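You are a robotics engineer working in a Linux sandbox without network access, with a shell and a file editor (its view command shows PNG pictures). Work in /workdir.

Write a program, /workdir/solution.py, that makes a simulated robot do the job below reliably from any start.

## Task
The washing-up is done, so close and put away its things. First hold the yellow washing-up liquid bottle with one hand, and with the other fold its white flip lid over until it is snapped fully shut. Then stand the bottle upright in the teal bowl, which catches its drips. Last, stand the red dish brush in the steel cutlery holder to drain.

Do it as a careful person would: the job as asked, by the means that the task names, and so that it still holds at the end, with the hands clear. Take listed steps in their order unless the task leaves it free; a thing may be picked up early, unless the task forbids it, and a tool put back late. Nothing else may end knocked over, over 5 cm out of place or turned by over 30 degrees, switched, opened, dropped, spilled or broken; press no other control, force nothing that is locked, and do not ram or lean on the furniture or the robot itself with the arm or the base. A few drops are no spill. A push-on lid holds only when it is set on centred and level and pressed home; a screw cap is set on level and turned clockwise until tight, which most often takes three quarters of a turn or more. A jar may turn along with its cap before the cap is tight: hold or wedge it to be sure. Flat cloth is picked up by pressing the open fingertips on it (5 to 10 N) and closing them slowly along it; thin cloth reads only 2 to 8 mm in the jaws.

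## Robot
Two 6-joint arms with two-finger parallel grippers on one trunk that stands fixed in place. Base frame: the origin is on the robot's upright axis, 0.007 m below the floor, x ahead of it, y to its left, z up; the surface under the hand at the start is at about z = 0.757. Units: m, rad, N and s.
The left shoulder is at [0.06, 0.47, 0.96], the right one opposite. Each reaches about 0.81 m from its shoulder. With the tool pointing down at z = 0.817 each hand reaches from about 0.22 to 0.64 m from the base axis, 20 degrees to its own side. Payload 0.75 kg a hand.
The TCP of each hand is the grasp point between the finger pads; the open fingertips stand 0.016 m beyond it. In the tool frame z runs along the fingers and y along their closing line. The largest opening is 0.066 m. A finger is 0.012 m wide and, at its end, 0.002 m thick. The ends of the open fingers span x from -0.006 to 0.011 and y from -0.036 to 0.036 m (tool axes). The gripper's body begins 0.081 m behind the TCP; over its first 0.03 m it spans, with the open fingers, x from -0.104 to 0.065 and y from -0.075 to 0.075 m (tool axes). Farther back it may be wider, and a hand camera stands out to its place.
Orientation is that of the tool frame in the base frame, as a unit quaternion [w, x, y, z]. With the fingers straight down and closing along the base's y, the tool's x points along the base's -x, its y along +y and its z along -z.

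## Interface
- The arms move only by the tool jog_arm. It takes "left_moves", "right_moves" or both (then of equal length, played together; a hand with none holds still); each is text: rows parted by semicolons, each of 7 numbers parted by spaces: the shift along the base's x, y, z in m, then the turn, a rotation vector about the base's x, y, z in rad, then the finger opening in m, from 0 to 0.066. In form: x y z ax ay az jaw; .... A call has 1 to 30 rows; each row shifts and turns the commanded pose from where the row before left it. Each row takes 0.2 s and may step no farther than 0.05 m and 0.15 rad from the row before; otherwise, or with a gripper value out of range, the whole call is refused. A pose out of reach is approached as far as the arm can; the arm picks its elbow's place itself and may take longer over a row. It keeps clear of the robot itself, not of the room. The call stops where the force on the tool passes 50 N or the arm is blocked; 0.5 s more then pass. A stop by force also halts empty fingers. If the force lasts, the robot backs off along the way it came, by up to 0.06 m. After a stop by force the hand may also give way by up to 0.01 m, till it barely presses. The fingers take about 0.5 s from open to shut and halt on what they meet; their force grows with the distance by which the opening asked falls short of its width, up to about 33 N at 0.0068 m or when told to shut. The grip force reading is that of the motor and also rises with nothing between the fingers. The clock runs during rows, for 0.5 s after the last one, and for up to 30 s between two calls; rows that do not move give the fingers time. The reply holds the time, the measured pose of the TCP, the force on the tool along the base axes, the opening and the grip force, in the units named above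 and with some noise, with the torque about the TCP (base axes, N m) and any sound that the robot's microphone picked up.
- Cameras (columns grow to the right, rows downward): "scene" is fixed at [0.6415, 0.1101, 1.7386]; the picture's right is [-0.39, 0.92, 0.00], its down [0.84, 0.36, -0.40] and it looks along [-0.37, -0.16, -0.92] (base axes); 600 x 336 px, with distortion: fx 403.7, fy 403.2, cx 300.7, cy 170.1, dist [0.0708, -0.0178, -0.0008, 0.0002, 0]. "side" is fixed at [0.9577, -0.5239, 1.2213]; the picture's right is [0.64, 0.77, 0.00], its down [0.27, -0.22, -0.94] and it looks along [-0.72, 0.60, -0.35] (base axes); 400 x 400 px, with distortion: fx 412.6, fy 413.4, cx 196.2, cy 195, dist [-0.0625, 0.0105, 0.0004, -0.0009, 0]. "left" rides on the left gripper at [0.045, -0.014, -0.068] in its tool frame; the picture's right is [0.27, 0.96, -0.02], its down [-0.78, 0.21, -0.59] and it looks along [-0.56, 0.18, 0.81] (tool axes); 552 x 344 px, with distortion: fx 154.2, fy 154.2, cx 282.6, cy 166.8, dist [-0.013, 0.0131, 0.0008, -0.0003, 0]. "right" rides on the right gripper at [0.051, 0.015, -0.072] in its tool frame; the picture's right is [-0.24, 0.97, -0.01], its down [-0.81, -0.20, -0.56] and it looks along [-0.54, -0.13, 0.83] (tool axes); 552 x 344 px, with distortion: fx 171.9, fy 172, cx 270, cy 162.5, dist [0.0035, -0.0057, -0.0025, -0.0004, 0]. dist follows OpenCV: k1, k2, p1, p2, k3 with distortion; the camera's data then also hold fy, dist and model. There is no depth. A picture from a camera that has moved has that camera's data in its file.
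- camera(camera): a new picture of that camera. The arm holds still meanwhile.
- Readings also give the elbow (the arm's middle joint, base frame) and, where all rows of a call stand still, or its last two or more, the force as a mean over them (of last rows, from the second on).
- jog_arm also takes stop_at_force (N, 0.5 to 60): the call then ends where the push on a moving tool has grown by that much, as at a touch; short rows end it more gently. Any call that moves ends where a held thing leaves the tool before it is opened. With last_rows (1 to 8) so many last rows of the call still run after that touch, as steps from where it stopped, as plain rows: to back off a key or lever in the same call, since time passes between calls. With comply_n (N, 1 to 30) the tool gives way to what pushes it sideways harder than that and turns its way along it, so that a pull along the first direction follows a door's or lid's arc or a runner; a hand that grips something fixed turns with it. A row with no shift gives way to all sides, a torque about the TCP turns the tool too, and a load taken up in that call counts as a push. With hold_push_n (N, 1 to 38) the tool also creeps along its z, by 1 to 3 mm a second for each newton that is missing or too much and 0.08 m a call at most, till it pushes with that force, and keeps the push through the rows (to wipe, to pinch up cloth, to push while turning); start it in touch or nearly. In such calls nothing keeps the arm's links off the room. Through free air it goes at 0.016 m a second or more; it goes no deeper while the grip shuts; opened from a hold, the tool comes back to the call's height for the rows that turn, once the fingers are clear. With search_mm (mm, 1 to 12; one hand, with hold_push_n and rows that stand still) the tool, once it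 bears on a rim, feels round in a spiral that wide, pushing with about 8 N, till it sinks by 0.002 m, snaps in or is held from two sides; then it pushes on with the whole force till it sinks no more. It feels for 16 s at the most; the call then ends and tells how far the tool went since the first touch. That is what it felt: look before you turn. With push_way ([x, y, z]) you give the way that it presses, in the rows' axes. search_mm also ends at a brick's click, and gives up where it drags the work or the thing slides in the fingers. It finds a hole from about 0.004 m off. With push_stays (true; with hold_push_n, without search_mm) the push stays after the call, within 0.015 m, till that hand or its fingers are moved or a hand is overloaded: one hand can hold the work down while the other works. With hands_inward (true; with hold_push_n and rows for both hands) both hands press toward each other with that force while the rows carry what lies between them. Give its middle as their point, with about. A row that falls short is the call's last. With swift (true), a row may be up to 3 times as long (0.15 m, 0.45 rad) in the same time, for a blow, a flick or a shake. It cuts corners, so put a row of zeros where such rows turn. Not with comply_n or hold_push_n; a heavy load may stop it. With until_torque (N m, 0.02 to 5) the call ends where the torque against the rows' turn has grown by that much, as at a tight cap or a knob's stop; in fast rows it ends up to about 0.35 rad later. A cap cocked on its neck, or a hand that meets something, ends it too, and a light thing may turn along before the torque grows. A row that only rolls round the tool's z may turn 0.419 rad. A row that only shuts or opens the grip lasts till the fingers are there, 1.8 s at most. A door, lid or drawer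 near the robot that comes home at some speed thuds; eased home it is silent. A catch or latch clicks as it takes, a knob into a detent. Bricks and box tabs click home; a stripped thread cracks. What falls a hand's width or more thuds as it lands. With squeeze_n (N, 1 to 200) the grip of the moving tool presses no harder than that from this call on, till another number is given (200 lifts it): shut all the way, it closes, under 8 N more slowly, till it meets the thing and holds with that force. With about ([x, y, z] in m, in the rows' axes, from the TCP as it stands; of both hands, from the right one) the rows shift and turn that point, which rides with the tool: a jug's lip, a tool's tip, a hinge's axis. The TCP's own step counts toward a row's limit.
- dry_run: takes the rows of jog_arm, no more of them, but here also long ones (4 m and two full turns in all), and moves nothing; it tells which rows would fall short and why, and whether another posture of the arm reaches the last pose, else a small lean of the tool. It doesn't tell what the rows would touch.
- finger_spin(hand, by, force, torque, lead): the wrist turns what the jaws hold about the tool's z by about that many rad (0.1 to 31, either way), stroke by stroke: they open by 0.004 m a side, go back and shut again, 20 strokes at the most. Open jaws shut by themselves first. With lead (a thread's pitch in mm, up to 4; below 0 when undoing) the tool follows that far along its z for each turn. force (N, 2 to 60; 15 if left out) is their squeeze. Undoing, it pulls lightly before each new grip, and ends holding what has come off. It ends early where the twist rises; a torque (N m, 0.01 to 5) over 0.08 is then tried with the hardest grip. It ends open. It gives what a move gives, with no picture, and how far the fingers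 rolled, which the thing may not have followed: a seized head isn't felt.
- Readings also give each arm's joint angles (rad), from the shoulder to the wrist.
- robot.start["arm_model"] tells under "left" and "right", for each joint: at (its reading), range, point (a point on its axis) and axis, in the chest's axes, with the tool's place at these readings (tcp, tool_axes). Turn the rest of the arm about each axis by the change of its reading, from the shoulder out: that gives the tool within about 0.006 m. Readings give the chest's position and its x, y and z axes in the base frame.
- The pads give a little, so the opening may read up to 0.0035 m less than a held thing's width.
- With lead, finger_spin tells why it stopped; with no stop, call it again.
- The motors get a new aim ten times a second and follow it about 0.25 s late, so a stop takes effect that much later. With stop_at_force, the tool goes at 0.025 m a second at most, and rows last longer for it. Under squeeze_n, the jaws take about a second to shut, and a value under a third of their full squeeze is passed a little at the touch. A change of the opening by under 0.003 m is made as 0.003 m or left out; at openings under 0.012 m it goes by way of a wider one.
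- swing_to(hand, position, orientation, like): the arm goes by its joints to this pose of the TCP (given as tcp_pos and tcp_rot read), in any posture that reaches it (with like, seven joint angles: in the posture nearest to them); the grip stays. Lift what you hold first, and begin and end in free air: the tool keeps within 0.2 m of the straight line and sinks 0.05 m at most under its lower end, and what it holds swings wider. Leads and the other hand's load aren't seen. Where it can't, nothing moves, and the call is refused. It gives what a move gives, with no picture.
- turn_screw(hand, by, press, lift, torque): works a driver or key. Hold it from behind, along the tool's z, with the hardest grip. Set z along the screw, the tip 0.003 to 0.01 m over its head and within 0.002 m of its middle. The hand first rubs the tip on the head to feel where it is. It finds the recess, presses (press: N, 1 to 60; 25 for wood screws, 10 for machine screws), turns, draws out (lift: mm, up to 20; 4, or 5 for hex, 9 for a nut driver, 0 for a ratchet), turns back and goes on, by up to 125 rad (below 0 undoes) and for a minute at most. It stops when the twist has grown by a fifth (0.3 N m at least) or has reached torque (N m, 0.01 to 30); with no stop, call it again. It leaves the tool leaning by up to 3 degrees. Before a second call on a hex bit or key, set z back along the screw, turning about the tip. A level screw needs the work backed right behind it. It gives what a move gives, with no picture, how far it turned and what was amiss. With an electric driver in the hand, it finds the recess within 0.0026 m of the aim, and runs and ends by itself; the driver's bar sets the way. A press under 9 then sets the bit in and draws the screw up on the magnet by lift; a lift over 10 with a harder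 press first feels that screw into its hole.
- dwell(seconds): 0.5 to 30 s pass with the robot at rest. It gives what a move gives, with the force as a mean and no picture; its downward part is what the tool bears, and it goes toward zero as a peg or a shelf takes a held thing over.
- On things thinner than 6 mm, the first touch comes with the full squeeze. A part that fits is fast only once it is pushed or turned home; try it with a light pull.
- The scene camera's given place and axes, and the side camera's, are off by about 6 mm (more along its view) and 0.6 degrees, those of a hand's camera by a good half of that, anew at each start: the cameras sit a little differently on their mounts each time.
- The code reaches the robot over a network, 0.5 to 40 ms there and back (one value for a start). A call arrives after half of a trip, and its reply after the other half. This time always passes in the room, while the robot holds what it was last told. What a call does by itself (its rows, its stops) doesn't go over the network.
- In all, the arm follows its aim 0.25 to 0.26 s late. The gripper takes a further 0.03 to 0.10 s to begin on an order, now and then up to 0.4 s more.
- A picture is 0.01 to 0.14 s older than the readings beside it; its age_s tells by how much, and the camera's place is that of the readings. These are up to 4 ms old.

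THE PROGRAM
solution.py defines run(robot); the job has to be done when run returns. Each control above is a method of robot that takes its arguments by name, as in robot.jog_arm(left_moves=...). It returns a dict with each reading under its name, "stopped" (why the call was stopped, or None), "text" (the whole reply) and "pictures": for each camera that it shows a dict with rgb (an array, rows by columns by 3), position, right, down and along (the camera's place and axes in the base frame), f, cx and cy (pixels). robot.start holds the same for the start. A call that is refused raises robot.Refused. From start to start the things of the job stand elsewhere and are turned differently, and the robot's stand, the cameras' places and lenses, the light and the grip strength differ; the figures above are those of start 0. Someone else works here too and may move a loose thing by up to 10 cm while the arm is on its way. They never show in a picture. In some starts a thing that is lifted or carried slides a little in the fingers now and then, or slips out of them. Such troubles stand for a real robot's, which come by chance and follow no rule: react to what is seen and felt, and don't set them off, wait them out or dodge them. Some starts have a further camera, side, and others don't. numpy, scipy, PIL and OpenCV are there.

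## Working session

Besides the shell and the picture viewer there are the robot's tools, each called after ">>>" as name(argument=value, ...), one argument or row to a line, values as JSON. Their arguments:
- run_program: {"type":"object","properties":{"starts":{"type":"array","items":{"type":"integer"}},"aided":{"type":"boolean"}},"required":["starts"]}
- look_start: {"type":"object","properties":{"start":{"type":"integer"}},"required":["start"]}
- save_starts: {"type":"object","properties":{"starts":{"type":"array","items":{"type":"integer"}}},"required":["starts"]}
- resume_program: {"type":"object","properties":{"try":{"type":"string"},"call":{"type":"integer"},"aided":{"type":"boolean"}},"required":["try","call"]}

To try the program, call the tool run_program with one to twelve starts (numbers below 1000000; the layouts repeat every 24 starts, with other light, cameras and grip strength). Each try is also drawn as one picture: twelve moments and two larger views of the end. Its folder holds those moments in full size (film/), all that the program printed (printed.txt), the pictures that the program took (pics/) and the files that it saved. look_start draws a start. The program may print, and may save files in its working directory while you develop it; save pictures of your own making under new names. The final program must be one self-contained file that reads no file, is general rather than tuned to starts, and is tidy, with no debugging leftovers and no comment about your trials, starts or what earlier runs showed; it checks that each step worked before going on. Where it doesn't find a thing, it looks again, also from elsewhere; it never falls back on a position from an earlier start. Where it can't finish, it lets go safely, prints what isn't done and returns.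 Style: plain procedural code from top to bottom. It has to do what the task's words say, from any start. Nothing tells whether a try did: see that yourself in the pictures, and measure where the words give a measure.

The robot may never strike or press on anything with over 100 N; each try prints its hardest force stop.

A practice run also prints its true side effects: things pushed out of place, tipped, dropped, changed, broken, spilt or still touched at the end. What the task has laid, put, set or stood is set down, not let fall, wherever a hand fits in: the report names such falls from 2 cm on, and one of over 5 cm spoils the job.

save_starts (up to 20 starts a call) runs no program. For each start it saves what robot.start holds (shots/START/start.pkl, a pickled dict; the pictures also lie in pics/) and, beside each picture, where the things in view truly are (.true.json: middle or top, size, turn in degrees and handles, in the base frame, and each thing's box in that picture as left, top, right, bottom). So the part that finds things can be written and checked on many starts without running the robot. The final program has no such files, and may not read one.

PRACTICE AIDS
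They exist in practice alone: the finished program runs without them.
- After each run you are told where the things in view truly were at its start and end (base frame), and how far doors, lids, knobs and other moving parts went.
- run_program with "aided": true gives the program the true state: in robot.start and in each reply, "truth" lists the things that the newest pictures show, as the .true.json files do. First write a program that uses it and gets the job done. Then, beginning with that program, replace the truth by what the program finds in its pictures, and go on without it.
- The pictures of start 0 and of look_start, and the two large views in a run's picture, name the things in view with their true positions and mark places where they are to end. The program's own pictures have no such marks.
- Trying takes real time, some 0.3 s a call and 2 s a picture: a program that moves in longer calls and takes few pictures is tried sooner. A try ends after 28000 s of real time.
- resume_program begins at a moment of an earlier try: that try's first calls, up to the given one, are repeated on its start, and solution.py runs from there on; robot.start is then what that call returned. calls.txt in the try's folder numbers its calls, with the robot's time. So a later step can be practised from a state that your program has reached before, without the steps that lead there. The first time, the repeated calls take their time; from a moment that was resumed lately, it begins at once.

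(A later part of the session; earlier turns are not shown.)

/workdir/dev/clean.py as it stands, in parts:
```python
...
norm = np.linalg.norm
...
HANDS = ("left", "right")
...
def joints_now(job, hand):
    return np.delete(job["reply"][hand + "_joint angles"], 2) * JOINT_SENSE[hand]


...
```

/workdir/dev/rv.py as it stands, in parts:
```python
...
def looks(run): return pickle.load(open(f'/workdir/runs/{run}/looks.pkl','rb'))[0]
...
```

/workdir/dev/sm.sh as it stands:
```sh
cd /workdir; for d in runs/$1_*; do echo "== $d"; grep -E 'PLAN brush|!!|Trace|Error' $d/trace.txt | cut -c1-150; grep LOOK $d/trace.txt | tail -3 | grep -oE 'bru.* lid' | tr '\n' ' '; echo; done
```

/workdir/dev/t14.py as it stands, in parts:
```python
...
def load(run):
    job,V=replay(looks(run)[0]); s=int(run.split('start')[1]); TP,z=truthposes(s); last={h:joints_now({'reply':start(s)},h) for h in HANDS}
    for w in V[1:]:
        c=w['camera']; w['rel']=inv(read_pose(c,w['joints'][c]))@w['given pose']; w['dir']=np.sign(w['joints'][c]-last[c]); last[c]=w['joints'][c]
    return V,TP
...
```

```bash
cd /workdir; awk '/PLAN bottle/{f=1} f' runs/012_start5/trace.txt | grep -v '\*' | head -30 | sed -E 's/ bru.* lid/ lid/' | cut -c1-130; grep -hE '  move .* (l|r) [0-9]+ .* o 0.0(2|3)' runs/01[0-2]_*/trace.txt | awk '{print $3,$5,$7,$10}' | python3 -c "
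import sys,numpy as np,collections
D=collections.defaultdict(list)
for l in sys.stdin:
    h,p,e,F=l.split(); p,e,F=map(lambda s:np.array(eval(s)),(p,e,F)); r=np.hypot(p[0]-60,p[1]-(470 if h=='l' else -470)); D[int(r//40)*40].append((np.linalg.norm(F),np.linalg.norm(e)))
for k in sorted(D): print(k,len(D[k]),np.max(D[k],0).round())
"
```

```text
PLAN bottle right b-1 m0.02 c0.0 q[ 1.2  0.8  1.4  1.5 -1.2 -0.9] [383,168,759]y180
  swing 104.1 l [212,285,1073] dq0.7
  jaw r 0.066 0.0658 0.0
  swing 108.2 r [365,-3,980] dq0.7
LOOK 6 109.2 bote[-5,4,0]y153 t0 q0.88 bowe[-6,3,0] q0.91 lid 0 (0 y150) 1.1s play [0,0,-1] [0,0,0]
  move 115.0 r 2 [393,-1,911] e [0,-2,-1] r0.5 F [-6,-15,5] o 0.0658 q [ 1.53 -1.25 -0.92]
  move 115.7 r 1 [393,-1,911] e [-1,0,0] r0.2 F [-4,-16,5] o 0.0658 q [ 1.54 -1.25 -0.93]
LOOK 7 116.7 bote[-5,5,0]y155 t0 q0.92 bowe[-6,3,0] q0.90 lid 0 (0 y150) 1.0s play [0,0,-1] [3,-1,5]
  move 120.3 r 1 [433,-2,904] e [0,1,0] r0.4 F [-7,-17,6] o 0.0658 q [ 1.51 -1.2  -0.96]
  jaw r 0.0 0.0342 8.7
  move 128.4 r 18 [385,169,1022] e [1,0,-13] r1.3 F [-7,-30,-2] o 0.0336 q [ 1.73 -0.9  -1.59]
  swing 129.4 l [257,286,1021] dq0.9
LOOK 8 130.4 bote[-5,3,-5]y174 t1 q0.72 bowe[-6,3,0] q0.87 lid 0 (0 y175) 1.1s play [0,0,0] [2,0,2]
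  !! command the arm stopped: stopped in row 8 (right hand): the force on the tool passed its limit at 50 N (the readings are from
  swing 134.9 l [210,288,1071] dq0.9
  !! command the arm stopped: stopped in row 6 (right hand): the force on the tool passed its limit at 50 N (the readings are from
  jaw r 0.041 0.0414 0.1
  jaw r 0.066 0.0661 0.1
  move 140.3 r 2 [329,138,1012] e [-3,8,4] r0.6 F [1,1,-8] o 0.0661 q [ 1.77 -0.97 -1.62]
  swing 143.0 r [185,-215,1117] dq1.0
  swing 143.8 l [208,288,1070] dq0.9
  jaw l 0.066 0.0661 0.0
  swing 145.7 r [206,-273,1074] dq0.8
  jaw r 0.066 0.0661 0.1
  swing 147.4 l [212,300,1065] dq0.7
  swing 148.2 r [201,-264,1077] dq0.9
  swing 151.3 l [322,166,1084] dq1.1
  swing 155.6 l [342,142,1048] dq0.6
  swing 160.8 l [341,143,1047] dq0.5
  swing 165.0 l [322,166,1084] dq0.7
280 5 [16.  5.]
360 6 [19.  4.]
400 44 [19.  7.]
440 5 [18.  4.]
480 29 [22.  8.]
520 40 [21.  9.]
560 18 [27. 14.]
680 6 [31. 21.]
```

```bash
cd /workdir/dev; cat > t18.py <<'EOF'
from rv import *
import glob,collections
D=collections.defaultdict(list)
for f in sorted(glob.glob('/workdir/runs/*/looks.pkl')):
    for L in pickle.load(open(f,'rb'))[0]:
        for c,p,r in L[1][2:]:
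            for h in HANDS:
                q=joints_now({'reply':r},h); D[(bool(L[0]['held'] and L[0]['held']['hand']==h and L[0]['held']['name']=='bottle'),round(min(q[2],1.6),1))].append(norm(r[h+'_force']))
for k in sorted(D): print(k[0],k[1],len(D[k]),'mean %.0f max %.0f'%(np.mean(D[k]),np.max(D[k])),end=' | ')
EOF
python t18.py; grep -nE '^[0-9]+ 1(2[89]|3[0-9])\.' ../runs/012_start5/calls.txt | tr '\n' ';'; python rv.py 012_start5:8:
```

```text
False 0.5 3 mean 29 max 32 | False 0.6 1 mean 30 max 30 | False 0.7 2 mean 36 max 36 | False 0.8 22 mean 30 max 34 | False 0.9 12 mean 26 max 31 | False 1.0 30 mean 24 max 30 | False 1.1 14 mean 23 max 26 | False 1.2 58 mean 21 max 25 | False 1.3 30 mean 19 max 25 | False 1.4 68 mean 19 max 23 | False 1.5 46 mean 16 max 22 | False 1.6 972 mean 11 max 22 | True 0.7 2 mean 21 max 32 | True 0.8 1 mean 2 max 2 | True 1.0 4 mean 12 max 15 | True 1.1 2 mean 15 max 15 | True 1.3 4 mean 13 max 18 | True 1.5 2 mean 8 max 10 | True 1.6 47 mean 11 max 20 | 96:96 128.4 s jog_arm;97:97 129.4 s swing_to;98:98 130.4 s dwell;99:99 130.4 s camera;100:100 130.4 s camera;101:101 130.4 s camera;102:102 133.9 s jog_arm;103:103 134.9 s swing_to;104:104 136.6 s jog_arm;105:105 137.5 s jog_arm;106:106 138.6 s jog_arm;
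```

View /workdir/pics/a.png

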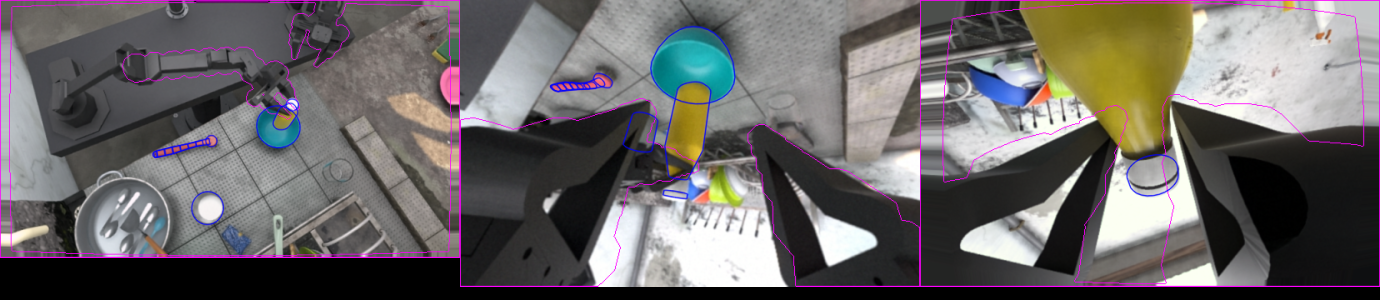

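```bash
cd /workdir/src; wc -l *.py; cat p1_geometry.py p2_*.py
```

```text
  149 p1_geometry.py
   96 p2_things.py
  427 p3_vision.py
  184 p4_planning.py
  165 p5_moving.py
  223 p6_task.py
 1244 total
"""Shuts the washing-up liquid, stands it in the bowl and stands the brush in the cutlery holder.

Poses are 4 x 4 matrices in the base frame; most helpers also take stacks of them.
All that is known about the robot and the counter is kept in the dict `job`.
"""
from contextlib import suppress
from itertools import product

import cv2
import numpy as np
from scipy import ndimage
from scipy.spatial.transform import Rotation

X, Y, Z = np.eye(3)
DEG = np.pi / 180
inv = np.linalg.inv
norm = np.linalg.norm


# ---------------------------------------------------------------- geometry

def shift(offset):
    offset = np.asarray(offset, float)
    pose = np.tile(np.eye(4), offset.shape[:-1] + (1, 1))
    pose[..., :3, 3] = offset
    return pose


def turn(axis, angle=1.0):
    vector = np.multiply.outer(angle, axis)
    pose = shift(0 * vector)
    matrices = Rotation.from_rotvec(vector.reshape(-1, 3)).as_matrix()
    pose[..., :3, :3] = matrices.reshape(vector.shape + (3,))
    return pose


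def origin(pose):
    return pose[..., :3, 3]


def apply(pose, points):
    return points @ np.swapaxes(pose[..., :3, :3], -1, -2) + pose[..., None, :3, 3]


def step_between(start, end):
    """The shift and the rotation vector, in base axes, that lead from one pose to the other."""
    rotation = Rotation.from_matrix(end[:3, :3] @ start[:3, :3].T)
    return np.r_[origin(end) - origin(start), rotation.as_rotvec()]


def distance_between(pose, other):
    return norm(origin(pose) - origin(other))


def is_upright(pose):
    return pose[2, 2] > np.cos(20 * DEG)


def stepped(pose, step, part=1.0):
    place = origin(pose) + np.multiply.outer(part, step[:3])
    return shift(place) @ turn(step[3:], part) @ shift(-origin(pose)) @ pose


def line(*corners):
    """Closely spaced poses along straight lines through the given ones."""
    poses = [corners[0][None]]
    for start, end in zip(corners, corners[1:]):
        step = step_between(start, end)
        count = int(max(norm(step[:3]) / 0.015, norm(step[3:]) / 0.06)) + 1
        poses.append(stepped(start, step, np.arange(1, count + 1) / count))
    return np.concatenate(poses)


def wrap(angle):
    return (angle + np.pi) % (2 * np.pi) - np.pi


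def bearing(vector):
    return np.arctan2(vector[..., 1], vector[..., 0])


def aim(heading, pitch, roll=0.0):
    """The tool pointing along a heading and pitched down; at no roll its camera is underneath."""
    return turn(Z, heading) @ turn(Y, pitch + np.pi / 2) @ turn(Z, roll)


# ---------------------------------------------------------------- the arms

HANDS = ("left", "right")
CAMERAS = ("scene", *HANDS)
OTHER = {"left": "right", "right": "left"}
SHOULDER = {"left": np.array([0.06, 0.47, 0.96]), "right": np.array([0.06, -0.47, 0.96])}
JOINT_SENSE = {"left": np.array([-1, 1, 1, -1, 1, -1]), "right": np.ones(6)}
JOINT_LOW = np.array([-3.0, -1.75, 0.1, -2.95, -1.75, -2.95])
JOINT_HIGH = np.array([3.0, 1.2, 3.05, 2.95, 2.12, 2.95])
UPPER_ARM = np.array([0.05955, 0.0, 0.3])
FOREARM = 0.3
HAND_LENGTH = 0.1997
OPEN = 0.066


def elbow_pose(hand, joints):
    upper = shift(SHOULDER[hand]) @ turn(Z, joints[..., 0]) @ turn(Y, joints[..., 1])
    return upper @ shift(UPPER_ARM) @ turn(Y, joints[..., 2] - np.pi / 2)


def read_pose(hand, joints):
    """The tool's pose as the motors read it."""
    wrist = turn(X, joints[..., 3]) @ turn(Y, joints[..., 4]) @ turn(X, joints[..., 5])
    hand_end = shift(HAND_LENGTH * X) @ turn(Y, np.pi / 2)
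    return elbow_pose(hand, joints) @ shift(FOREARM * X) @ wrist @ hand_end


def true_pose(errors, hand, joints):
    """The tool's pose, given the errors of the six joints' readings and of the shoulder's place."""
    return shift(errors[hand][6:9]) @ read_pose(hand, joints + errors[hand][:6])


def solve_joints(job, hand, tool, bend):
    """Joint readings that truly put the tool there, with the wrist bent down (1) or up (-1).

    Also tells which of the poses are within reach.
    """
    errors = job["errors"][hand]
    wrist = origin(tool) - HAND_LENGTH * tool[..., :3, 2] - SHOULDER[hand] - errors[6:9]
    upper = norm(UPPER_ARM)
    distance = norm(wrist, axis=-1)
    span = np.clip(distance, 0.1, upper + FOREARM - 0.004)
    rise = np.arcsin(wrist[..., 2] / distance)
    at_shoulder = np.arccos((upper**2 + span**2 - FOREARM**2) / (2 * upper * span))
    slope = np.arccos((FOREARM**2 + span**2 - upper**2) / (2 * FOREARM * span)) - rise
    lean = np.arctan2(UPPER_ARM[2], UPPER_ARM[0]) - rise - at_shoulder
    rest = turn(Y, -slope) @ turn(Z, -bearing(wrist)) @ tool @ turn(Y, -np.pi / 2)
    joints = np.stack([
        bearing(wrist), lean, slope + np.pi / 2 - lean,
        np.arctan2(bend * rest[..., 1, 0], -bend * rest[..., 2, 0]),
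        bend * np.arccos(np.clip(rest[..., 0, 0], -1, 1)),
        np.arctan2(bend * rest[..., 0, 1], bend * rest[..., 0, 2])], axis=-1) - errors[:6]
    return joints, (span == distance) & np.all((JOINT_LOW < joints) & (joints < JOINT_HIGH), -1)


def joints_now(job, hand):
    return np.delete(job["reply"][hand + "_joint angles"], 2) * JOINT_SENSE[hand]


def tool_now(job, hand):
    return true_pose(job["errors"], hand, joints_now(job, hand))


# ---------------------------------------------------------------- shapes

def solid(*profile):
    """Points on an upright solid of oval rings: (height, half width along x, along y) in mm."""
    angles = np.arange(0, 360, 12) * DEG
    return np.array([(a * np.cos(t), b * np.sin(t), z) for z, a, b in profile for t in angles]) / 1000


# Balls are rows of x, y, z and radius. The brush lies bristles down with its head toward +x.
HANDLE = np.array([
    [-125, -120, -110, -80, -50, -20, 10, 40, 65, 90], [0] * 10,
    [8.9, 7.8, 10.1, 12.4, 15.9, 22.1, 29.5, 35.1, 36.9, 33.2],
    [5.2, 10.4, 11.7, 12.4, 12.5, 10.8, 8.6, 8.1, 9.3, 11.7]]).T / 1000
HEAD = np.array([99, 0, 20, 27]) / 1000
HANDLE_RINGS = [ball[:3] + ball[3] * solid((0, 750, 1000))[::2, ::-1] for ball in HANDLE]
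CIRCLE = solid((0, 1000, 1000))
UNIT_BALL = solid((-900, 450, 450), (-350, 950, 950), (350, 950, 950), (900, 450, 450))[::3]

# The convex parts that make up each thing's outline, from the middle of its underside.
PARTS = {
    "bottle": [solid((0, 16, 22.5), (9, 25, 31.5), (116, 25, 31.5), (157, 13, 17), (162, 14, 14))],
    "bowl": [solid((0, 37, 37), (18, 60, 60), (37, 69, 69), (56, 75, 75), (75.5, 77.7, 77.7))],
    "brush": [np.vstack(HANDLE_RINGS[i:i + 3]) for i in range(len(HANDLE) - 2)]
    + [solid((26.7, 20.4, 20.4), (34.7, 20.4, 20.4), (41.7, 10, 10)) + 0.0973 * X],
    "holder": [solid((0, 48, 48), (115, 50, 50))],
}
MIDDLE = {name: shift(np.vstack(parts).mean(0)) for name, parts in PARTS.items()}
RADIUS = {"bowl": 0.078, "holder": 0.049}
HEIGHT = {"bowl": 0.075, "holder": 0.114}
BALLS = {
    "bottle": np.array([[0, 0, 30, 32], [0, 0, 65, 32], [0, 0, 100, 32], [0, 0, 135, 25],
                        [0, 0, 172, 19]]) / 1000,
    "brush": np.vstack([HEAD, HANDLE[::-1]]),
    **{name: np.array([[0, 0, HEIGHT[name] - RADIUS[name], RADIUS[name]]]) for name in RADIUS},
}
THINGS = ("holder", "bowl", "bottle", "brush")
HOME = {"bottle": "bowl", "brush": "holder"}
FLOOR = {"bowl": 0.007, "holder": 0.004}
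COLOURS = {"bottle": (55, 0.5), "bowl": (180, 0.5), "brush": (0, 0.4)}  # hue, saturation
NECK = 0.15
HINGE = np.array([0.017, 0.0, 0.183])  # the lid opens toward the bottle's +x
LID_RADIUS = 0.017
PLATFORM_FRONT, PLATFORM_TOP = 0.185, 0.835  # the robot's own platform
DISHES_HEIGHT = 0.14


def lid_pose(bottle, angle):
    return bottle @ shift(HINGE) @ turn(Y, angle) @ shift([-0.0175, 0, 0.003])


def thing_balls(job, name, pose):
    balls = BALLS[name]
    if name == "bottle":
        balls = np.vstack([balls, np.r_[origin(lid_pose(np.eye(4), job["lid"])), 0.02]])
    return placed_balls(pose, balls)


def placed_balls(pose, balls):
    centres = apply(pose, balls[:, :3])
    return np.concatenate([centres, 0 * centres[..., :1] + balls[:, 3:]], -1)


def hand_balls(job, hand, tool, opening):
    """Balls that cover the fingers, the gripper's body, the wrist and the camera."""
    finger = zip([11, 2, -9, -22, -39, -62], [6, 8, 10, 13, 19, 22])
    balls = [(3, side * (500 * opening + r - 3), z, r) for z, r in finger for side in (-1, 1)]
    balls += [(0, -55, -97, 24), (0, 55, -97, 24), (0, 0, -115, 36), (0, 0, -160, 38),
              (0, 0, -200, 38), (-55, 0, -112, 28), (-88, 0, -110, 28),
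              (*(1000 * job["lens"][hand] - 10 * Z), 23)]
    return placed_balls(tool, np.array(balls) / 1000)


def arm_balls(job, hand, joints, opening):
    forearm = np.array([(x, 0, 0, 0.038) for x in np.linspace(0, FOREARM - 0.05, 6)])
    return np.concatenate([hand_balls(job, hand, true_pose(job["errors"], hand, joints), opening),
                           placed_balls(elbow_pose(hand, joints), forearm)], -2)


def put_away_poses(job, name):
    """The bottle upright in the bowl, or the brush leaning in the holder, turned every way.

    The brush stands head down, for with its head up it can tip the light holder over.
    """
    home, headings = HOME[name], np.arange(0, 360, 12) * DEG
    centred = shift(origin(job["things"][home])) @ turn(Z, headings)
    if name == "bottle":
        return centred @ shift(FLOOR[home] * Z)
    chord = HEAD - HANDLE[6]
    head_down = turn(Y, np.arctan2(chord[2], chord[0]) + np.pi / 2) @ shift(-HANDLE[6, :3])
    on_rim = centred @ shift([RADIUS[home] - 0.016, 0, HEIGHT[home]]) @ turn(Y, 17 * DEG)
    return np.vstack([on_rim @ turn(Z, roll * DEG) @ head_down for roll in ROLLS])


ROLLS = (0,)
```

```bash
cd /workdir/src; cat p3_*.py
```

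```text
# ---------------------------------------------------------------- pictures

def white_balanced(rgb):
    greys = rgb[(rgb.min(-1) > 70) & (rgb.max(-1) < 245) & (rgb.min(-1) > 0.7 * rgb.max(-1))]
    cast = np.median(greys / greys.mean(1, keepdims=True), 0) if len(greys) > 1000 else 1
    return rgb / cast


def colour_patches(rgb, name):
    """Where the picture has the thing's colour, and the edge points with their outward normals."""
    red, green, blue = cv2.split(rgb)
    hue, saturation, _ = cv2.split(cv2.cvtColor(rgb / 255, cv2.COLOR_RGB2HSV))
    tint = {"bottle": np.minimum(red, green) - blue, "bowl": np.minimum(green, blue) - red,
            "brush": red - np.maximum(green, blue)}[name]
    own_hue, vivid = COLOURS[name]
    likely = (abs(wrap((hue - own_hue) * DEG)) < 21 * DEG) & (saturation > 0.6 * vivid) & (tint > 20)
    sure = ndimage.binary_propagation(likely & (saturation > vivid), mask=likely)
    peak = cv2.dilate(np.where(sure, tint, 0), np.ones((5, 5)))
    trough = np.clip(cv2.erode(tint, np.ones((5, 5))), -0.6 * peak, 0)
    level = np.where(peak > 0, tint - (peak + trough) / 2, -10)
    mask = ndimage.binary_fill_holes(level > 0)
    soft = cv2.GaussianBlur(mask.astype(np.float32), (0, 0), 1.5)
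    outward = -np.dstack(np.gradient(soft)[::-1])
    edges = []
    for axis in (0, 1):
        row, col = np.nonzero(np.diff(mask, axis=axis))
        part = level[row, col] / (level[row, col] - level[row + 1 - axis, col + axis])
        normals = outward[row, col] / (norm(outward[row, col], axis=1, keepdims=True) + 1e-9)
        edges.append(np.c_[col + part * axis, row + part * (1 - axis), normals])
    return mask, np.vstack(edges)


def white_patches(rgb):
    usual, brightest = np.percentile(rgb.min(-1), [60, 99.9])
    return ndimage.binary_dilation(rgb.min(-1) > 0.25 * usual + 0.75 * brightest, iterations=2)


def edge_directions(rgb):
    """Complex picture: twice the angle of each edge's normal, with a size of up to 1."""
    slope = cv2.Sobel(rgb, cv2.CV_32F, 1, 0) / 8 + 1j * cv2.Sobel(rgb, cv2.CV_32F, 0, 1) / 8
    doubled = ndimage.gaussian_filter((slope**2).mean(-1), 0.7)
    return doubled / (ndimage.gaussian_filter((abs(slope)**2).mean(-1), 1.5) + 16)


def make_view(job, camera, picture):
    """A picture without lens distortion, with its edges and the posture of the robot."""
    lens = np.array([[picture["f"], 0, picture["cx"]],
                     [0, picture.get("fy", picture["f"]), picture["cy"]], [0, 0, 1]], float)
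    distortion = np.array(picture.get("dist", np.zeros(5)), float)
    rgb = np.asarray(picture["rgb"], np.float32)
    maps = cv2.initUndistortRectifyMap(lens, distortion, None, lens, rgb.shape[1::-1], cv2.CV_32F)
    inside = cv2.remap(np.ones(rgb.shape[:2]), *maps, cv2.INTER_LINEAR) > 0.99
    rgb = cv2.remap(rgb, *maps, cv2.INTER_LINEAR, borderMode=cv2.BORDER_REPLICATE)
    rgb = cv2.GaussianBlur(white_balanced(rgb), (0, 0), 0.5)
    pose = shift(picture["position"])
    pose[:3, :3] = Rotation.from_matrix(
        np.c_[picture["right"], picture["down"], picture["along"]]).as_matrix()
    view = {"camera": camera, "lens": lens, "given pose": pose, "inside": inside, "rgb": rgb,
            "joints": {hand: joints_now(job, hand) for hand in HANDS},
            "opening": {hand: job["reply"][hand + "_opening"] for hand in HANDS},
            "patches": {name: colour_patches(rgb, name) for name in COLOURS},
            "white": white_patches(rgb), "directions": edge_directions(rgb)}
    place_view(job, view, job["errors"])
    return view


def camera_pose(errors, view):
    camera = view["camera"]
    mount = shift(errors[camera][-6:-3]) @ turn(errors[camera][-3:])
    if camera not in HANDS:
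        return view["given pose"] @ mount
    joints = view["joints"][camera]
    tool_error = true_pose(errors, camera, joints) @ inv(read_pose(camera, joints))
    return tool_error @ view["given pose"] @ mount


def place_view(job, view, errors):
    """Works out where the camera truly was and which pixels the arms leave clear."""
    view["pose"] = camera_pose(errors, view)
    arms = [arm_balls({**job, "errors": errors}, hand, view["joints"][hand], view["opening"][hand])
            for hand in HANDS]
    view["clear"] = view["inside"] & ~balls_mask(view, np.vstack(arms))


def project(view, points, pose=None):
    """Pixels of points in the base frame, and how many pixels a metre spans there."""
    local = apply(inv(view["pose"] if pose is None else pose), points)
    scale = np.diag(view["lens"])[:2] / np.maximum(local[..., 2:], 0.005)
    return local[..., :2] * scale + view["lens"][:2, 2], scale[..., 0]


def sample(image, pixels):
    """The image's values at these pixels; zero outside it."""
    col, row = np.moveaxis(np.round(pixels).astype(int), -1, 0)
    inside = (0 <= row) & (row < image.shape[0]) & (0 <= col) & (col < image.shape[1])
    return image[row * inside, col * inside] * inside


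def parts_mask(view, parts, border=0):
    mask = np.zeros(np.add(view["inside"].shape, 2 * border), np.uint8)
    for part in parts:
        part = part[apply(inv(view["pose"]), part)[:, 2] > 0.005]
        if len(part):
            pixels = np.round(project(view, part)[0] + border).astype(np.int32)
            cv2.fillConvexPoly(mask, cv2.convexHull(pixels), 1)
    return mask > 0


def balls_mask(view, balls):
    ahead = apply(inv(view["pose"]), balls[:, :3])[:, 2] > balls[:, 3]
    return parts_mask(view, [ball[:3] + (ball[3] + 0.002) * UNIT_BALL for ball in balls[ahead]])


# ---------------------------------------------------------------- fitting outlines

def match_outline(view, name, pose, reach):
    """Pairs coloured edges with points of the thing's outline that face the same way."""
    pixels = [project(view, apply(pose, part))[0] for part in PARTS[name]]
    blur = 1 + 0.001 * view["lens"][0, 0] / norm(middle(name, pose) - origin(view["pose"]))
    reach = reach * blur
    low, high = np.vstack(pixels).min(0) - reach, np.vstack(pixels).max(0) + reach
    edges = view["patches"][name][1]
    edges = edges[np.all((low < edges[:, :2]) & (edges[:, :2] < high), 1)]
    edges = edges[sample(view["clear"], edges[:, :2])]
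    if name == "bottle":
        edges = edges[~sample(view["white"], edges[:, :2])]
    seen, facing = np.hsplit(edges[::len(edges) // 160 + 1], 2)
    least, distance = np.full((2, len(seen)), np.inf)
    points, normals = np.zeros((len(seen), 3)), np.zeros((len(seen), 2))
    for part, corners in zip(PARTS[name], pixels):
        first = cv2.convexHull(corners.astype(np.float32), returnPoints=False)[:, 0]
        second = np.roll(first, -1)
        sides = corners[second] - corners[first]
        lengths = norm(sides, axis=1, keepdims=True) + 1e-9
        outward = sides[:, ::-1] * [1, -1] / lengths
        gaps = seen @ outward.T - np.sum(outward * corners[first], 1)
        side = np.where(facing @ outward.T > 0.7, gaps, -np.inf).argmax(1)
        offset = seen - corners[first[side]]
        along = np.clip(np.sum(offset * sides[side], 1, keepdims=True) / lengths[side]**2, 0, 1)
        offset = offset - along * sides[side]
        cost = np.sum(offset * outward[side], 1) + abs(np.sum(offset * (sides / lengths)[side], 1))
        better = cost < least
        points[better] = (part[first[side]] * (1 - along) + part[second[side]] * along)[better]
        normals[better], least[better] = outward[side][better], cost[better]
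        distance[better] = norm(offset[better], axis=1)
    near = distance < reach
    if name == "bottle":  # its cap hides the top of the neck, and the bowl may hide its foot
        beside_bowl = sample(view["patches"]["bowl"][0], seen + 3 * facing)
        near &= (points[:, 2] < NECK) & ~(beside_bowl & (points[:, 2] < 0.03))
    return points[near], seen[near], normals[near] / blur


def fit_outlines(views, unpack, spread, tolerances):
    """Robust least squares on the outlines, with a tolerance (pixels) that narrows step by step.

    unpack turns the unknowns into camera poses and things' poses; spread is how far each
    unknown is expected to lie from zero.
    """
    def misfit(values):
        cameras, poses = unpack(values @ scales)
        return np.concatenate([
            normals * (project(views[i], apply(poses[name], points), cameras[i])[0] - seen)
            for i, name, points, seen, normals in matches]).sum(1)

    scales = np.diag(spread)[spread > 0]
    values, unit = np.zeros(len(scales)), np.eye(len(scales))
    for tolerance in tolerances:
        cameras, poses = unpack(values @ scales)
        placed = [{**view, "pose": camera} for view, camera in zip(views, cameras)]
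        matches = [(i, name, *match_outline(view, name, pose, 4 * tolerance))
                   for i, view in enumerate(placed) for name, pose in poses.items()]
        gaps = misfit(values)
        slopes = np.array([misfit(values + 1e-4 * way) - gaps for way in unit]) / 1e-4
        weighted = slopes / (tolerance**2 + gaps**2)
        values = values - np.linalg.solve(weighted @ slopes.T + unit, weighted @ gaps + values)
    return values @ scales


def middle(name, pose):
    return origin(pose @ MIDDLE[name])


def nudged(name, pose, step):
    """The thing's pose after a step that turns it about its middle."""
    return stepped(pose @ MIDDLE[name], step) @ inv(MIDDLE[name])


def fit_pose(views, name, guess, spread, tolerances=(6, 4, 3, 2, 1.5, 1, 0.7, 0.7)):
    def unpack(step):
        return [view["pose"] for view in views], {name: nudged(name, guess, step)}

    return nudged(name, guess, fit_outlines(views, unpack, spread, tolerances))


def agreement(job, views, name, pose):
    """For each view, the shares of the outline that are seen there and that are plainly missing."""
    shares = []
    for view in views:
        border = 100
        mask = parts_mask(view, [apply(pose, part) for part in PARTS[name]], border)
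        rims = cv2.findContours(mask.astype(np.uint8), cv2.RETR_EXTERNAL, cv2.CHAIN_APPROX_NONE)[0]
        outline = np.vstack(rims)[::2, 0] - border if rims else np.full((1, 2), -border)
        _, edges, normals = match_outline(view, name, pose, 1.5)
        spacing = 2 + len(outline) / 80
        seen = norm(outline[:, None] - edges, axis=2).min(1, initial=np.inf) < spacing
        covered = [view["patches"][other][0] for other in COLOURS if other != name]
        if "holder" in job["things"]:
            covered.append(parts_mask(view, [apply(job["things"]["holder"], PARTS["holder"][0])]))
        if name == "bottle":
            lid_reach = 20 + 32 * np.sin(job["lid"] / 2)
            top = solid((160, 19, 19), (190, lid_reach, lid_reach))
            covered += [parts_mask(view, [apply(pose, top)]), view["white"]]
        plain = sample(view["clear"] & ~np.any(covered, 0), outline)
        shares.append((seen.mean(), (plain & ~seen).mean()))
    return np.transpose(shares)


# ---------------------------------------------------------------- finding things

STANDING = np.array([0.05, 0.05, 0.0003, 0.001, 0.001, 0.6])  # spread of a pose on the counter
LOOSE = np.array([0.01, 0.01, 0.01, 0.1, 0.1, 0.2])
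ANYHOW = np.array([0.03, 0.03, 0.02, 0.3, 0.3, 0.3])
WORK_LOW, WORK_HIGH = np.array([0.17, -0.56]), np.array([0.8, 0.56])  # what the arms can reach


def guesses(job, view, name, fallen):
    """Rough poses for the thing, from the view's larger patches of its colour."""
    labels, _ = ndimage.label(view["patches"][name][0])
    sizes = np.bincount(labels.ravel())[1:]
    height = 0.025 if fallen or name == "brush" else 0.06
    for label in np.argsort(-sizes)[:5]:
        row, col = np.nonzero(labels == label + 1)
        rays = np.c_[col, row, np.ones(len(row))] @ (view["pose"][:3, :3] @ inv(view["lens"])).T
        if sizes[label] < 40 or rays[:, 2].max() > -0.1:
            continue
        eye = origin(view["pose"])
        spots = eye + rays * (job["counter"] + height - eye[2]) / rays[:, 2:]
        centre = spots.mean(0)
        widths, axes = np.linalg.eigh(np.cov(spots[:, :2].T))
        if np.any(centre[:2] < WORK_LOW) or np.any(centre[:2] > WORK_HIGH) or widths[1] < 0.009**2:
            continue
        at = shift(centre) @ turn(Z, bearing(axes[:, 1]))
        if not fallen:
            for heading in {"bowl": [0], "bottle": [0, 90], "brush": [0, 180]}[name]:
                yield at @ turn(Z, heading * DEG) @ shift(-height * Z)
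        elif name == "bottle":
            for heading, tilt in product((0, 180), (90, 50)):
                yield at @ turn(Z, heading * DEG) @ turn(Y, tilt * DEG) @ shift(-0.07 * Z)
        elif name == "brush":
            for heading, roll in product((0, 180), (0, 90, 180, 270)):
                yield at @ turn(Z, heading * DEG) @ turn(X, roll * DEG) @ shift(-height * Z)


def best_pose(job, views, name, poses, least_support=0.1):
    """The pose that the views bear out best and how well, from 0 (not at all) to 1."""
    best, best_support, quality = None, least_support, 0.0
    for pose in poses:
        seen, missing = agreement(job, views, name, pose)
        if seen.sum() - missing.sum() > best_support:
            best, best_support = pose, seen.sum() - missing.sum()
            quality = seen.sum() / (seen.sum() + missing.sum())
    return best, quality


def is_held(job, name):
    return job["held"] is not None and job["held"]["name"] == name


def expected(job, name):
    """Where the thing should be if nothing has happened to it, and the spread of that pose."""
    things = job["things"]
    if is_held(job, name):
        return tool_now(job, job["held"]["hand"]) @ inv(job["held"]["grip"]), LOOSE
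    if not is_upright(things[name]):
        return things[name], LOOSE
    place = np.r_[origin(things[name])[:2], job["counter"]]
    if name == "bottle" and "bowl" in things and norm(place - origin(things["bowl"])) < 0.05:
        place += FLOOR["bowl"] * Z
    return shift(place) @ turn(Z, bearing(things[name][:3, 0])), STANDING


def search(job, views, name, fallen):
    """Takes the best fit of each single view and fits it to all the views."""
    spread, poses = ANYHOW if fallen else STANDING, []
    for view in views:
        fits = [fit_pose([view], name, guess, spread, (8, 5, 3, 2, 1))
                for guess in guesses(job, view, name, fallen)]
        pose, _ = best_pose(job, [view], name, fits, 0.25)
        if pose is not None:
            poses.append(fit_pose(views, name, pose, spread))
    return poses


def find_coloured(job, views, name, needed):
    """The thing's pose, or None: as expected, else moved, else swung in the fingers or fallen."""
    last = [expected(job, name)] if name in job["things"] else []
    poses = [fit_pose(views, name, *guess) for guess in last]
    if best_pose(job, views, name, poses)[1] < 0.87 and not is_held(job, name):
        poses += search(job, views, name, fallen=False)
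    if best_pose(job, views, name, poses)[1] < 0.62 and needed and name in HOME:
        if is_held(job, name):
            tools = tool_now(job, job["held"]["hand"]) @ turn(Y, np.arange(-90, 91, 12) * DEG)
            poses += [fit_pose(views, name, pose, LOOSE) for pose in tools @ inv(job["held"]["grip"])]
        else:
            at_home = put_away_poses(job, name)[::5] if HOME[name] in job["things"] else []
            poses += [fit_pose(views, name, pose, ANYHOW) for pose in (*poses[:1], *at_home)]
            poses += search(job, views, name, fallen=True)
    pose, quality = best_pose(job, views, name, poses)
    return pose if quality > 0.55 else None


def edge_scores(view, points, tangents):
    """How well the view's edges run along these tangents at these points, from -1 to 1."""
    pixels = project(view, points)[0]
    along = (project(view, points + 0.001 * tangents)[0] - pixels) @ [1, 1j]
    edges = sample(view["directions"] * view["clear"], pixels)
    return -np.real(edges * np.exp(-2j * np.angle(along)))


def grid(*axes):
    return np.stack(np.meshgrid(*axes), -1).reshape(-1, len(axes))


def holder_evidence(view, spots):
    """Above zero where the holder's rim and sides show, below where they are plainly missing."""
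    across = np.cross(Z, spots - origin(view["pose"]))
    across *= RADIUS["holder"] / norm(across, axis=1, keepdims=True)
    side, height = grid([-1, 1], np.linspace(0.015, HEIGHT["holder"] - 0.01, 8)).T[..., None]
    sides = spots[:, None] + side * across[:, None] + height * Z
    rims = spots[:, None] + (RADIUS["holder"] - 0.002) * CIRCLE + HEIGHT["holder"] * Z
    points = np.hstack([rims, sides])
    scores = edge_scores(view, points, np.vstack([np.cross(Z, CIRCLE), side * Z]))
    plain = view["clear"] & ~np.any([mask for mask, _ in view["patches"].values()], 0)
    pixels, scale = project(view, points)
    return np.mean((scores - 0.35) * sample(plain, pixels) * np.minimum(scale / 400, 1), 1)


def find_holder(job, views):
    """The steel holder has no colour of its own, so it is found by its edges alone."""
    def evidence(spots):
        marks = sum(holder_evidence(view, spots) for view in views)
        if "holder" in job["things"]:
            moved = norm(spots - origin(job["things"]["holder"]), axis=1)
            marks += np.interp(moved, [0, 0.015, 0.12, 0.15], [0.45, 0, 0, -0.5])
        return marks

    coarse = grid(*map(np.arange, WORK_LOW, WORK_HIGH, [0.005] * 2), [job["counter"]])
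    nearby = grid(*[np.linspace(-0.003, 0.003, 5)] * 2, [0])
    fine = np.vstack(coarse[np.argsort(-evidence(coarse))[:20], None] + nearby)
    marks = evidence(fine)
    return shift(fine[marks.argmax()]) if marks.max() > 0.35 else None


def lid_scores(view, lids):
    """How well edges in the view run along the outline of the lid in each of these poses."""
    ring = apply(lids, LID_RADIUS * CIRCLE)
    sight, outward = origin(view["pose"]) - ring, ring - origin(lids)[:, None]
    axis = lids[:, None, :3, 2]
    face = -np.sign(np.sum(sight * outward, -1) * np.sum(sight * axis, -1))[..., None]
    return edge_scores(view, ring + 0.003 * face * axis, np.cross(axis, outward)).mean(1)


def find_lid(job, views):
    """Sets which way the lid points, and with it the bottle's turn, and how far it is open."""
    twists, angles = grid(np.arange(-180, 180, 4), np.arange(0, 151, 5)).T * DEG
    bottles = job["things"]["bottle"] @ turn(Z, twists)
    change = np.minimum(abs(twists) + abs(angles - job["lid"]), 1)
    lids = lid_pose(bottles, angles)
    best = np.argmax(sum(lid_scores(view, lids) for view in views) - change / 2)
    job["things"]["bottle"], job["lid"] = bottles[best], angles[best]


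def find_things(job, views, names, needed=()):
    """Updates the poses of these things and notes which of them were not found."""
    job["unseen"] = []
    for name in names:
        if name == "holder":
            pose = find_holder(job, views)
        else:
            pose = find_coloured(job, views, name, name in needed)
        if pose is None:
            job["unseen"].append(name)
        else:
            job["things"][name] = pose


# Spreads of the errors: six joints, the shoulder's place, the camera's place and its turn.
ARM_ERRORS = np.r_[np.array([1, 1, 1, 3, 1.5, 3]) * DEG, [0.005] * 3, [0.003] * 3, [0.3 * DEG] * 3]
SCENE_ERRORS = np.r_[np.zeros(9), [0.007] * 3, [0.6 * DEG] * 3]
NO_ERRORS = dict.fromkeys(CAMERAS, 0 * ARM_ERRORS)
PLAY = np.r_[[0.3 * DEG] * 6, np.zeros(9)]  # the part that changes from posture to posture


def align(job, views):
    """Makes the views agree on the things by fitting the play of the arm in each of them.

    Until the robot is calibrated, its lasting errors and the counter's height are fitted too.
    """
    things = {name: expected(job, name) for name in COLOURS if name in job["things"]}
    spread = np.concatenate([
        np.r_[0.01, SCENE_ERRORS, ARM_ERRORS, ARM_ERRORS] * (not job["calibrated"]),
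        *(PLAY * (view["camera"] in HANDS) for view in views),
        *(freedom for _, freedom in things.values())])

    def unknowns(values):
        (rise,), changes, steps = np.split(values, [1, -6 * len(things)])
        changes, plays = np.split(changes.reshape(-1, len(PLAY)), [len(CAMERAS)])
        lasting = {name: job["lasting errors"][name] + row for name, row in zip(CAMERAS, changes)}
        errors = [{**lasting, view["camera"]: lasting[view["camera"]] + play}
                  for view, play in zip(views, plays)]
        poses = {name: shift(rise * Z) @ nudged(name, things[name][0], step)
                 for name, step in zip(things, steps.reshape(-1, 6))}
        return rise, lasting, errors, poses

    def unpack(values):
        _, _, errors, poses = unknowns(values)
        return list(map(camera_pose, errors, views)), poses

    tolerances = np.geomspace(6, 0.7, 7) if job["calibrated"] else np.geomspace(10, 0.7, 11)
    rise, lasting, errors, poses = unknowns(fit_outlines(views, unpack, spread, tolerances))
    if not job["calibrated"]:
        job["lasting errors"], job["things"], job["counter"] = lasting, poses, job["counter"] + rise
    job["errors"] = {camera: errors[i][camera] for i, camera in enumerate(CAMERAS)}
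    for view, view_errors in zip(views, errors):
        place_view(job, view, view_errors)
```

```bash
cd /workdir/src; cat p4_*.py
```

```text
# ---------------------------------------------------------------- planning

WORK_MIDDLE = np.array([0.42, 0.0, 0.82])  # where both hands reach well
JAW = {"bottle": OPEN, "brush": 0.045}  # the opening with which a thing is approached
MARGINS = (0.02, 0.008)  # room to leave around things: ample if possible, else tight


def headroom(job, balls, ignored, margin):
    """How far each ball is above the counter, the platform or the thing that stands below it.

    To the sides of the job's things and beyond them, other dishes are taken to stand.
    """
    columns = {"shoulders": np.array([(*SHOULDER[hand][:2], 0.91, 0.09) for hand in HANDS])}
    for name, pose in job["things"].items():
        columns[name] = thing_balls(job, name, pose)
    things = np.vstack([columns[name] for name in job["things"]] + [np.r_[WORK_MIDDLE, 0]])
    _, right = np.min(things[:, :2] - things[:, 3:], 0) - 0.045
    far, left = np.max(things[:, :2] + things[:, 3:], 0) + 0.045
    x, y, z, radius = np.moveaxis(balls, -1, 0)
    outside = np.max([x - far, y - left, right - y], 0) + radius > 0
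    ground = np.maximum(job["counter"] + outside * DISHES_HEIGHT,
                        (x - radius < PLATFORM_FRONT + margin) * (PLATFORM_TOP + margin))
    columns.pop(ignored, None)
    for column_x, column_y, column_z, width in np.vstack(list(columns.values())):
        over = np.hypot(x - column_x, y - column_y) < radius + width + margin
        ground = np.maximum(ground, over * (column_z + width + margin))
    return z - radius - ground


def gap_between(balls, others):
    """For each set of balls, the least gap to the other balls."""
    distances = norm(balls[..., None, :3] - others[:, :3], axis=-1)
    return (distances - balls[..., 3:] - others[:, 3]).min((-2, -1))


def resting_arm(job, hand):
    return arm_balls(job, hand, joints_now(job, hand), job["jaw"][hand])


def postures(job, plan, tools):
    """The joints for these tool poses and how awkward each is (infinite where it can't be).

    A plan names the hand, the bend of its wrist, its opening, the thing that it may touch and
    the margin to keep from all else.
    """
    joints, possible = solve_joints(job, plan["hand"], tools, plan["bend"])
    ahead, sideways, upward = np.moveaxis(tools[..., :3, 2], -1, 0)
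    possible &= abs(joints[..., 4]) > 0.22  # a straight wrist can't follow a path
    possible &= (ahead > 0.25) | (upward < -0.6)  # a low wrist stays on the robot's side
    balls = arm_balls(job, plan["hand"], joints[possible], plan["jaw"])
    possible[possible] = ((headroom(job, balls, plan["name"], plan["margin"]).min(-1) > 0)
                          & (gap_between(balls, resting_arm(job, OTHER[plan["hand"]])) > plan["margin"]))
    cost = (1.5 * sideways**2 + 3 * np.maximum(-ahead, 0)
            + 4 * np.maximum(0.45 - abs(joints[..., 4]), 0)
            + np.sum(np.maximum(abs(joints[..., [3, 5]]) - 1.5, 0), -1) / 2
            + 2 * np.maximum(abs(joints[..., 2] - 1.55) - 1, 0))
    return joints, np.where(possible, cost, np.inf)


def can_follow(job, plan, path):
    joints, cost = postures(job, plan, path)
    return np.isfinite(cost).all() and abs(np.diff(joints, axis=0)).max() < 0.35


def way_in(tool):
    """Corners of the way to a grip: down from above, then forward along the fingers."""
    behind = tool @ shift(-0.07 * Z)
    return shift(0.07 * Z) @ behind, behind, tool


def grips(name):
    """Tool poses in the thing's own frame, each with how much less it is to be preferred."""
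    if name == "bottle":
        heading, pitch = grid(np.arange(0, 360, 8), [0, 10, 18]).T * DEG
        poses = shift(NECK * Z) @ aim(heading, pitch) @ shift([-0.003, 0, 0.002])
        return poses, 3 * abs(pitch - 10 * DEG)
    place, end, tilt, lean, depth = grid([3, 4, 5, 7], [0, 180], range(-45, 46, 15),
                                         range(0, 360, 15), [4, 9]).T
    poses = (shift(HANDLE[place, :3]) @ turn(X, lean * DEG) @ aim(end * DEG, (90 + tilt) * DEG)
             @ shift(np.outer(depth, -0.001 * Z) - 0.003 * X))
    return poses, abs(place - 4.5) + abs(tilt) / 20 + abs(np.sin(2 * lean * DEG)) + depth / 5


def plan_grips(job, name, margin):
    """Yields every way in which a hand can take the thing where it is."""
    poses, costs = grips(name)
    tools = job["things"][name] @ poses
    for failed in job["failed grips"]:
        costs = costs + 5 * (norm((tools - failed) * [1, 1, 1, 10], axis=(1, 2)) < 0.6)
    for hand, bend in product(HANDS, (1, -1)):
        plan = {"hand": hand, "bend": bend, "name": name, "jaw": JAW[name], "margin": margin}
        joints, awkward = postures(job, plan, tools)
        for i in np.flatnonzero(np.isfinite(awkward)):
            if can_follow(job, plan, line(*way_in(tools[i]))):
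                yield {**plan, "grip": poses[i], "joints": joints[i], "cost": costs[i] + awkward[i]}


def carrying_path(job, plan, goal):
    """Tool poses that lift the thing no higher than needed and end above the goal."""
    name, grip = plan["name"], plan["grip"]
    tools = line(job["things"][name] @ grip, goal @ grip)
    balls = np.concatenate([thing_balls(job, name, tools @ inv(grip)),
                            hand_balls(job, plan["hand"], tools, plan["jaw"])], 1)
    if name == "brush":  # it may swing head down in the fingers
        hanging = placed_balls(shift(origin(tools)), np.array([[0, 0, -0.14, HEAD[3]]]))
        balls = np.hstack([balls, hanging])
    needed = np.maximum(0.012 - headroom(job, balls, name, 0.028).min(1), 0)
    needed = np.minimum(np.maximum.accumulate(needed), np.maximum.accumulate(needed[::-1])[::-1])
    apart = abs(np.subtract.outer(*[np.arange(len(tools))] * 2))
    lift = np.max(needed - 0.02 * np.maximum(apart - 1, 0), 1)
    lifted = shift(np.outer(lift, Z)) @ tools
    return np.concatenate([line(tools[0], lifted[0]), lifted[1:]])


def plan_carrying(job, plans, goals, goal_costs):
    """The easiest pair of a grip and a goal for which the whole way is free, or None."""
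    options = []
    for plan in plans:
        joints, awkward = postures(job, plan, goals @ plan["grip"])
        costs = plan["cost"] + goal_costs + awkward + 0.2 * abs(joints - plan["joints"]).sum(1)
        options += [(costs[i], plan, goals[i]) for i in np.flatnonzero(np.isfinite(costs))]
    for _, plan, goal in sorted(options, key=lambda option: option[0])[:1000]:
        path = carrying_path(job, plan, goal)
        down_and_out = line(path[-1], *way_in(goal @ plan["grip"])[::-1])
        if can_follow(job, plan, np.concatenate([path, down_and_out])):
            return {**plan, "goal": goal, "path": path}
    return None


def plan_transfer(job, name, goals, goal_costs):
    for margin in MARGINS:
        plan = plan_carrying(job, plan_grips(job, name, margin), goals, goal_costs)
        if plan:
            return plan
    return None


def folding_way(bottle, slant, pitch):
    """Corners for the shut fingertips: in under the open lid and with it round the hinge."""
    angles = np.array([45, -3, -5, 20, 50, 80, 110, 135, 145]) * DEG
    radii = np.array([110, 70, 40, 30, 28, 28, 28, 30, 32]) / 1000
    tips = HINGE + np.c_[radii * np.cos(angles), 0 * radii, radii * np.sin(angles)]
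    return bottle @ shift(tips) @ aim(np.pi + slant, pitch) @ shift([-0.003, 0, -0.012])


def plan_pushes(job, hand):
    """Yields the ways in which this hand can fold the lid, with all that its arm sweeps."""
    for slant, pitch in grid([0, -12, 12, -24, 24, -35, 35, -45, 45], [48, 38]) * DEG:
        plan = {"hand": hand, "bend": 1, "name": "bottle", "jaw": 0.0, "margin": MARGINS[0]}
        path = line(*folding_way(job["things"]["bottle"], slant, pitch))
        if can_follow(job, plan, path):
            joints, awkward = postures(job, plan, path)
            yield {**plan, "angles": (slant, pitch), "cost": awkward.max() / 2 + 3 * slant**2 - pitch,
                   "sweep": np.vstack(arm_balls(job, hand, joints[::2], 0.0))}


def plan_folding(job):
    """A hold for one hand and a push for the other that keep clear of each other, or None."""
    pushes = {hand: list(plan_pushes(job, hand)) for hand in HANDS}
    for margin in MARGINS:
        pairs = [(hold, push) for hold in plan_grips(job, "bottle", margin)
                 for push in pushes[OTHER[hold["hand"]]]]
        for hold, push in sorted(pairs, key=lambda pair: pair[0]["cost"] + pair[1]["cost"]):
            if gap_between(arm_balls(job, hold["hand"], hold["joints"], 0.03), push["sweep"]) > 0.015:
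                return hold, push
    return None


def handier_poses(job, name):
    """Free places on the counter near the thing, rated by reach, room and where an open lid points."""
    place = np.r_[middle(name, job["things"][name])[:2], job["counter"]]
    length, swerve, heading = grid([0, 0.04, 0.08, 0.14], [-45, 0, 45], np.arange(0, 360, 15)).T
    inward = turn(Z, bearing(WORK_MIDDLE - place) + swerve * DEG)[:, :3, 0]
    poses = shift(place + length[:, None] * inward) @ turn(Z, heading * DEG)
    to_shoulders = np.array([SHOULDER[hand] - origin(poses) for hand in HANDS])
    costs = 20 * length + 60 * np.maximum(norm(to_shoulders[..., :2], axis=-1).max(0) - 0.68, 0)
    if not job["shut"]:
        costs += 5 * np.maximum(abs(wrap(bearing(to_shoulders) - heading * DEG)).min(0), 15 * DEG)
    balls = thing_balls(job, name, poses)
    cramped = [headroom(job, balls, name, room).min(1) < -0.01 for room in (0.012, 0.04, 0.07)]
    free = ~cramped[0] & ((length > 0) | (swerve == 0))
    return poses[free], (costs + 2 * sum(cramped))[free]
```

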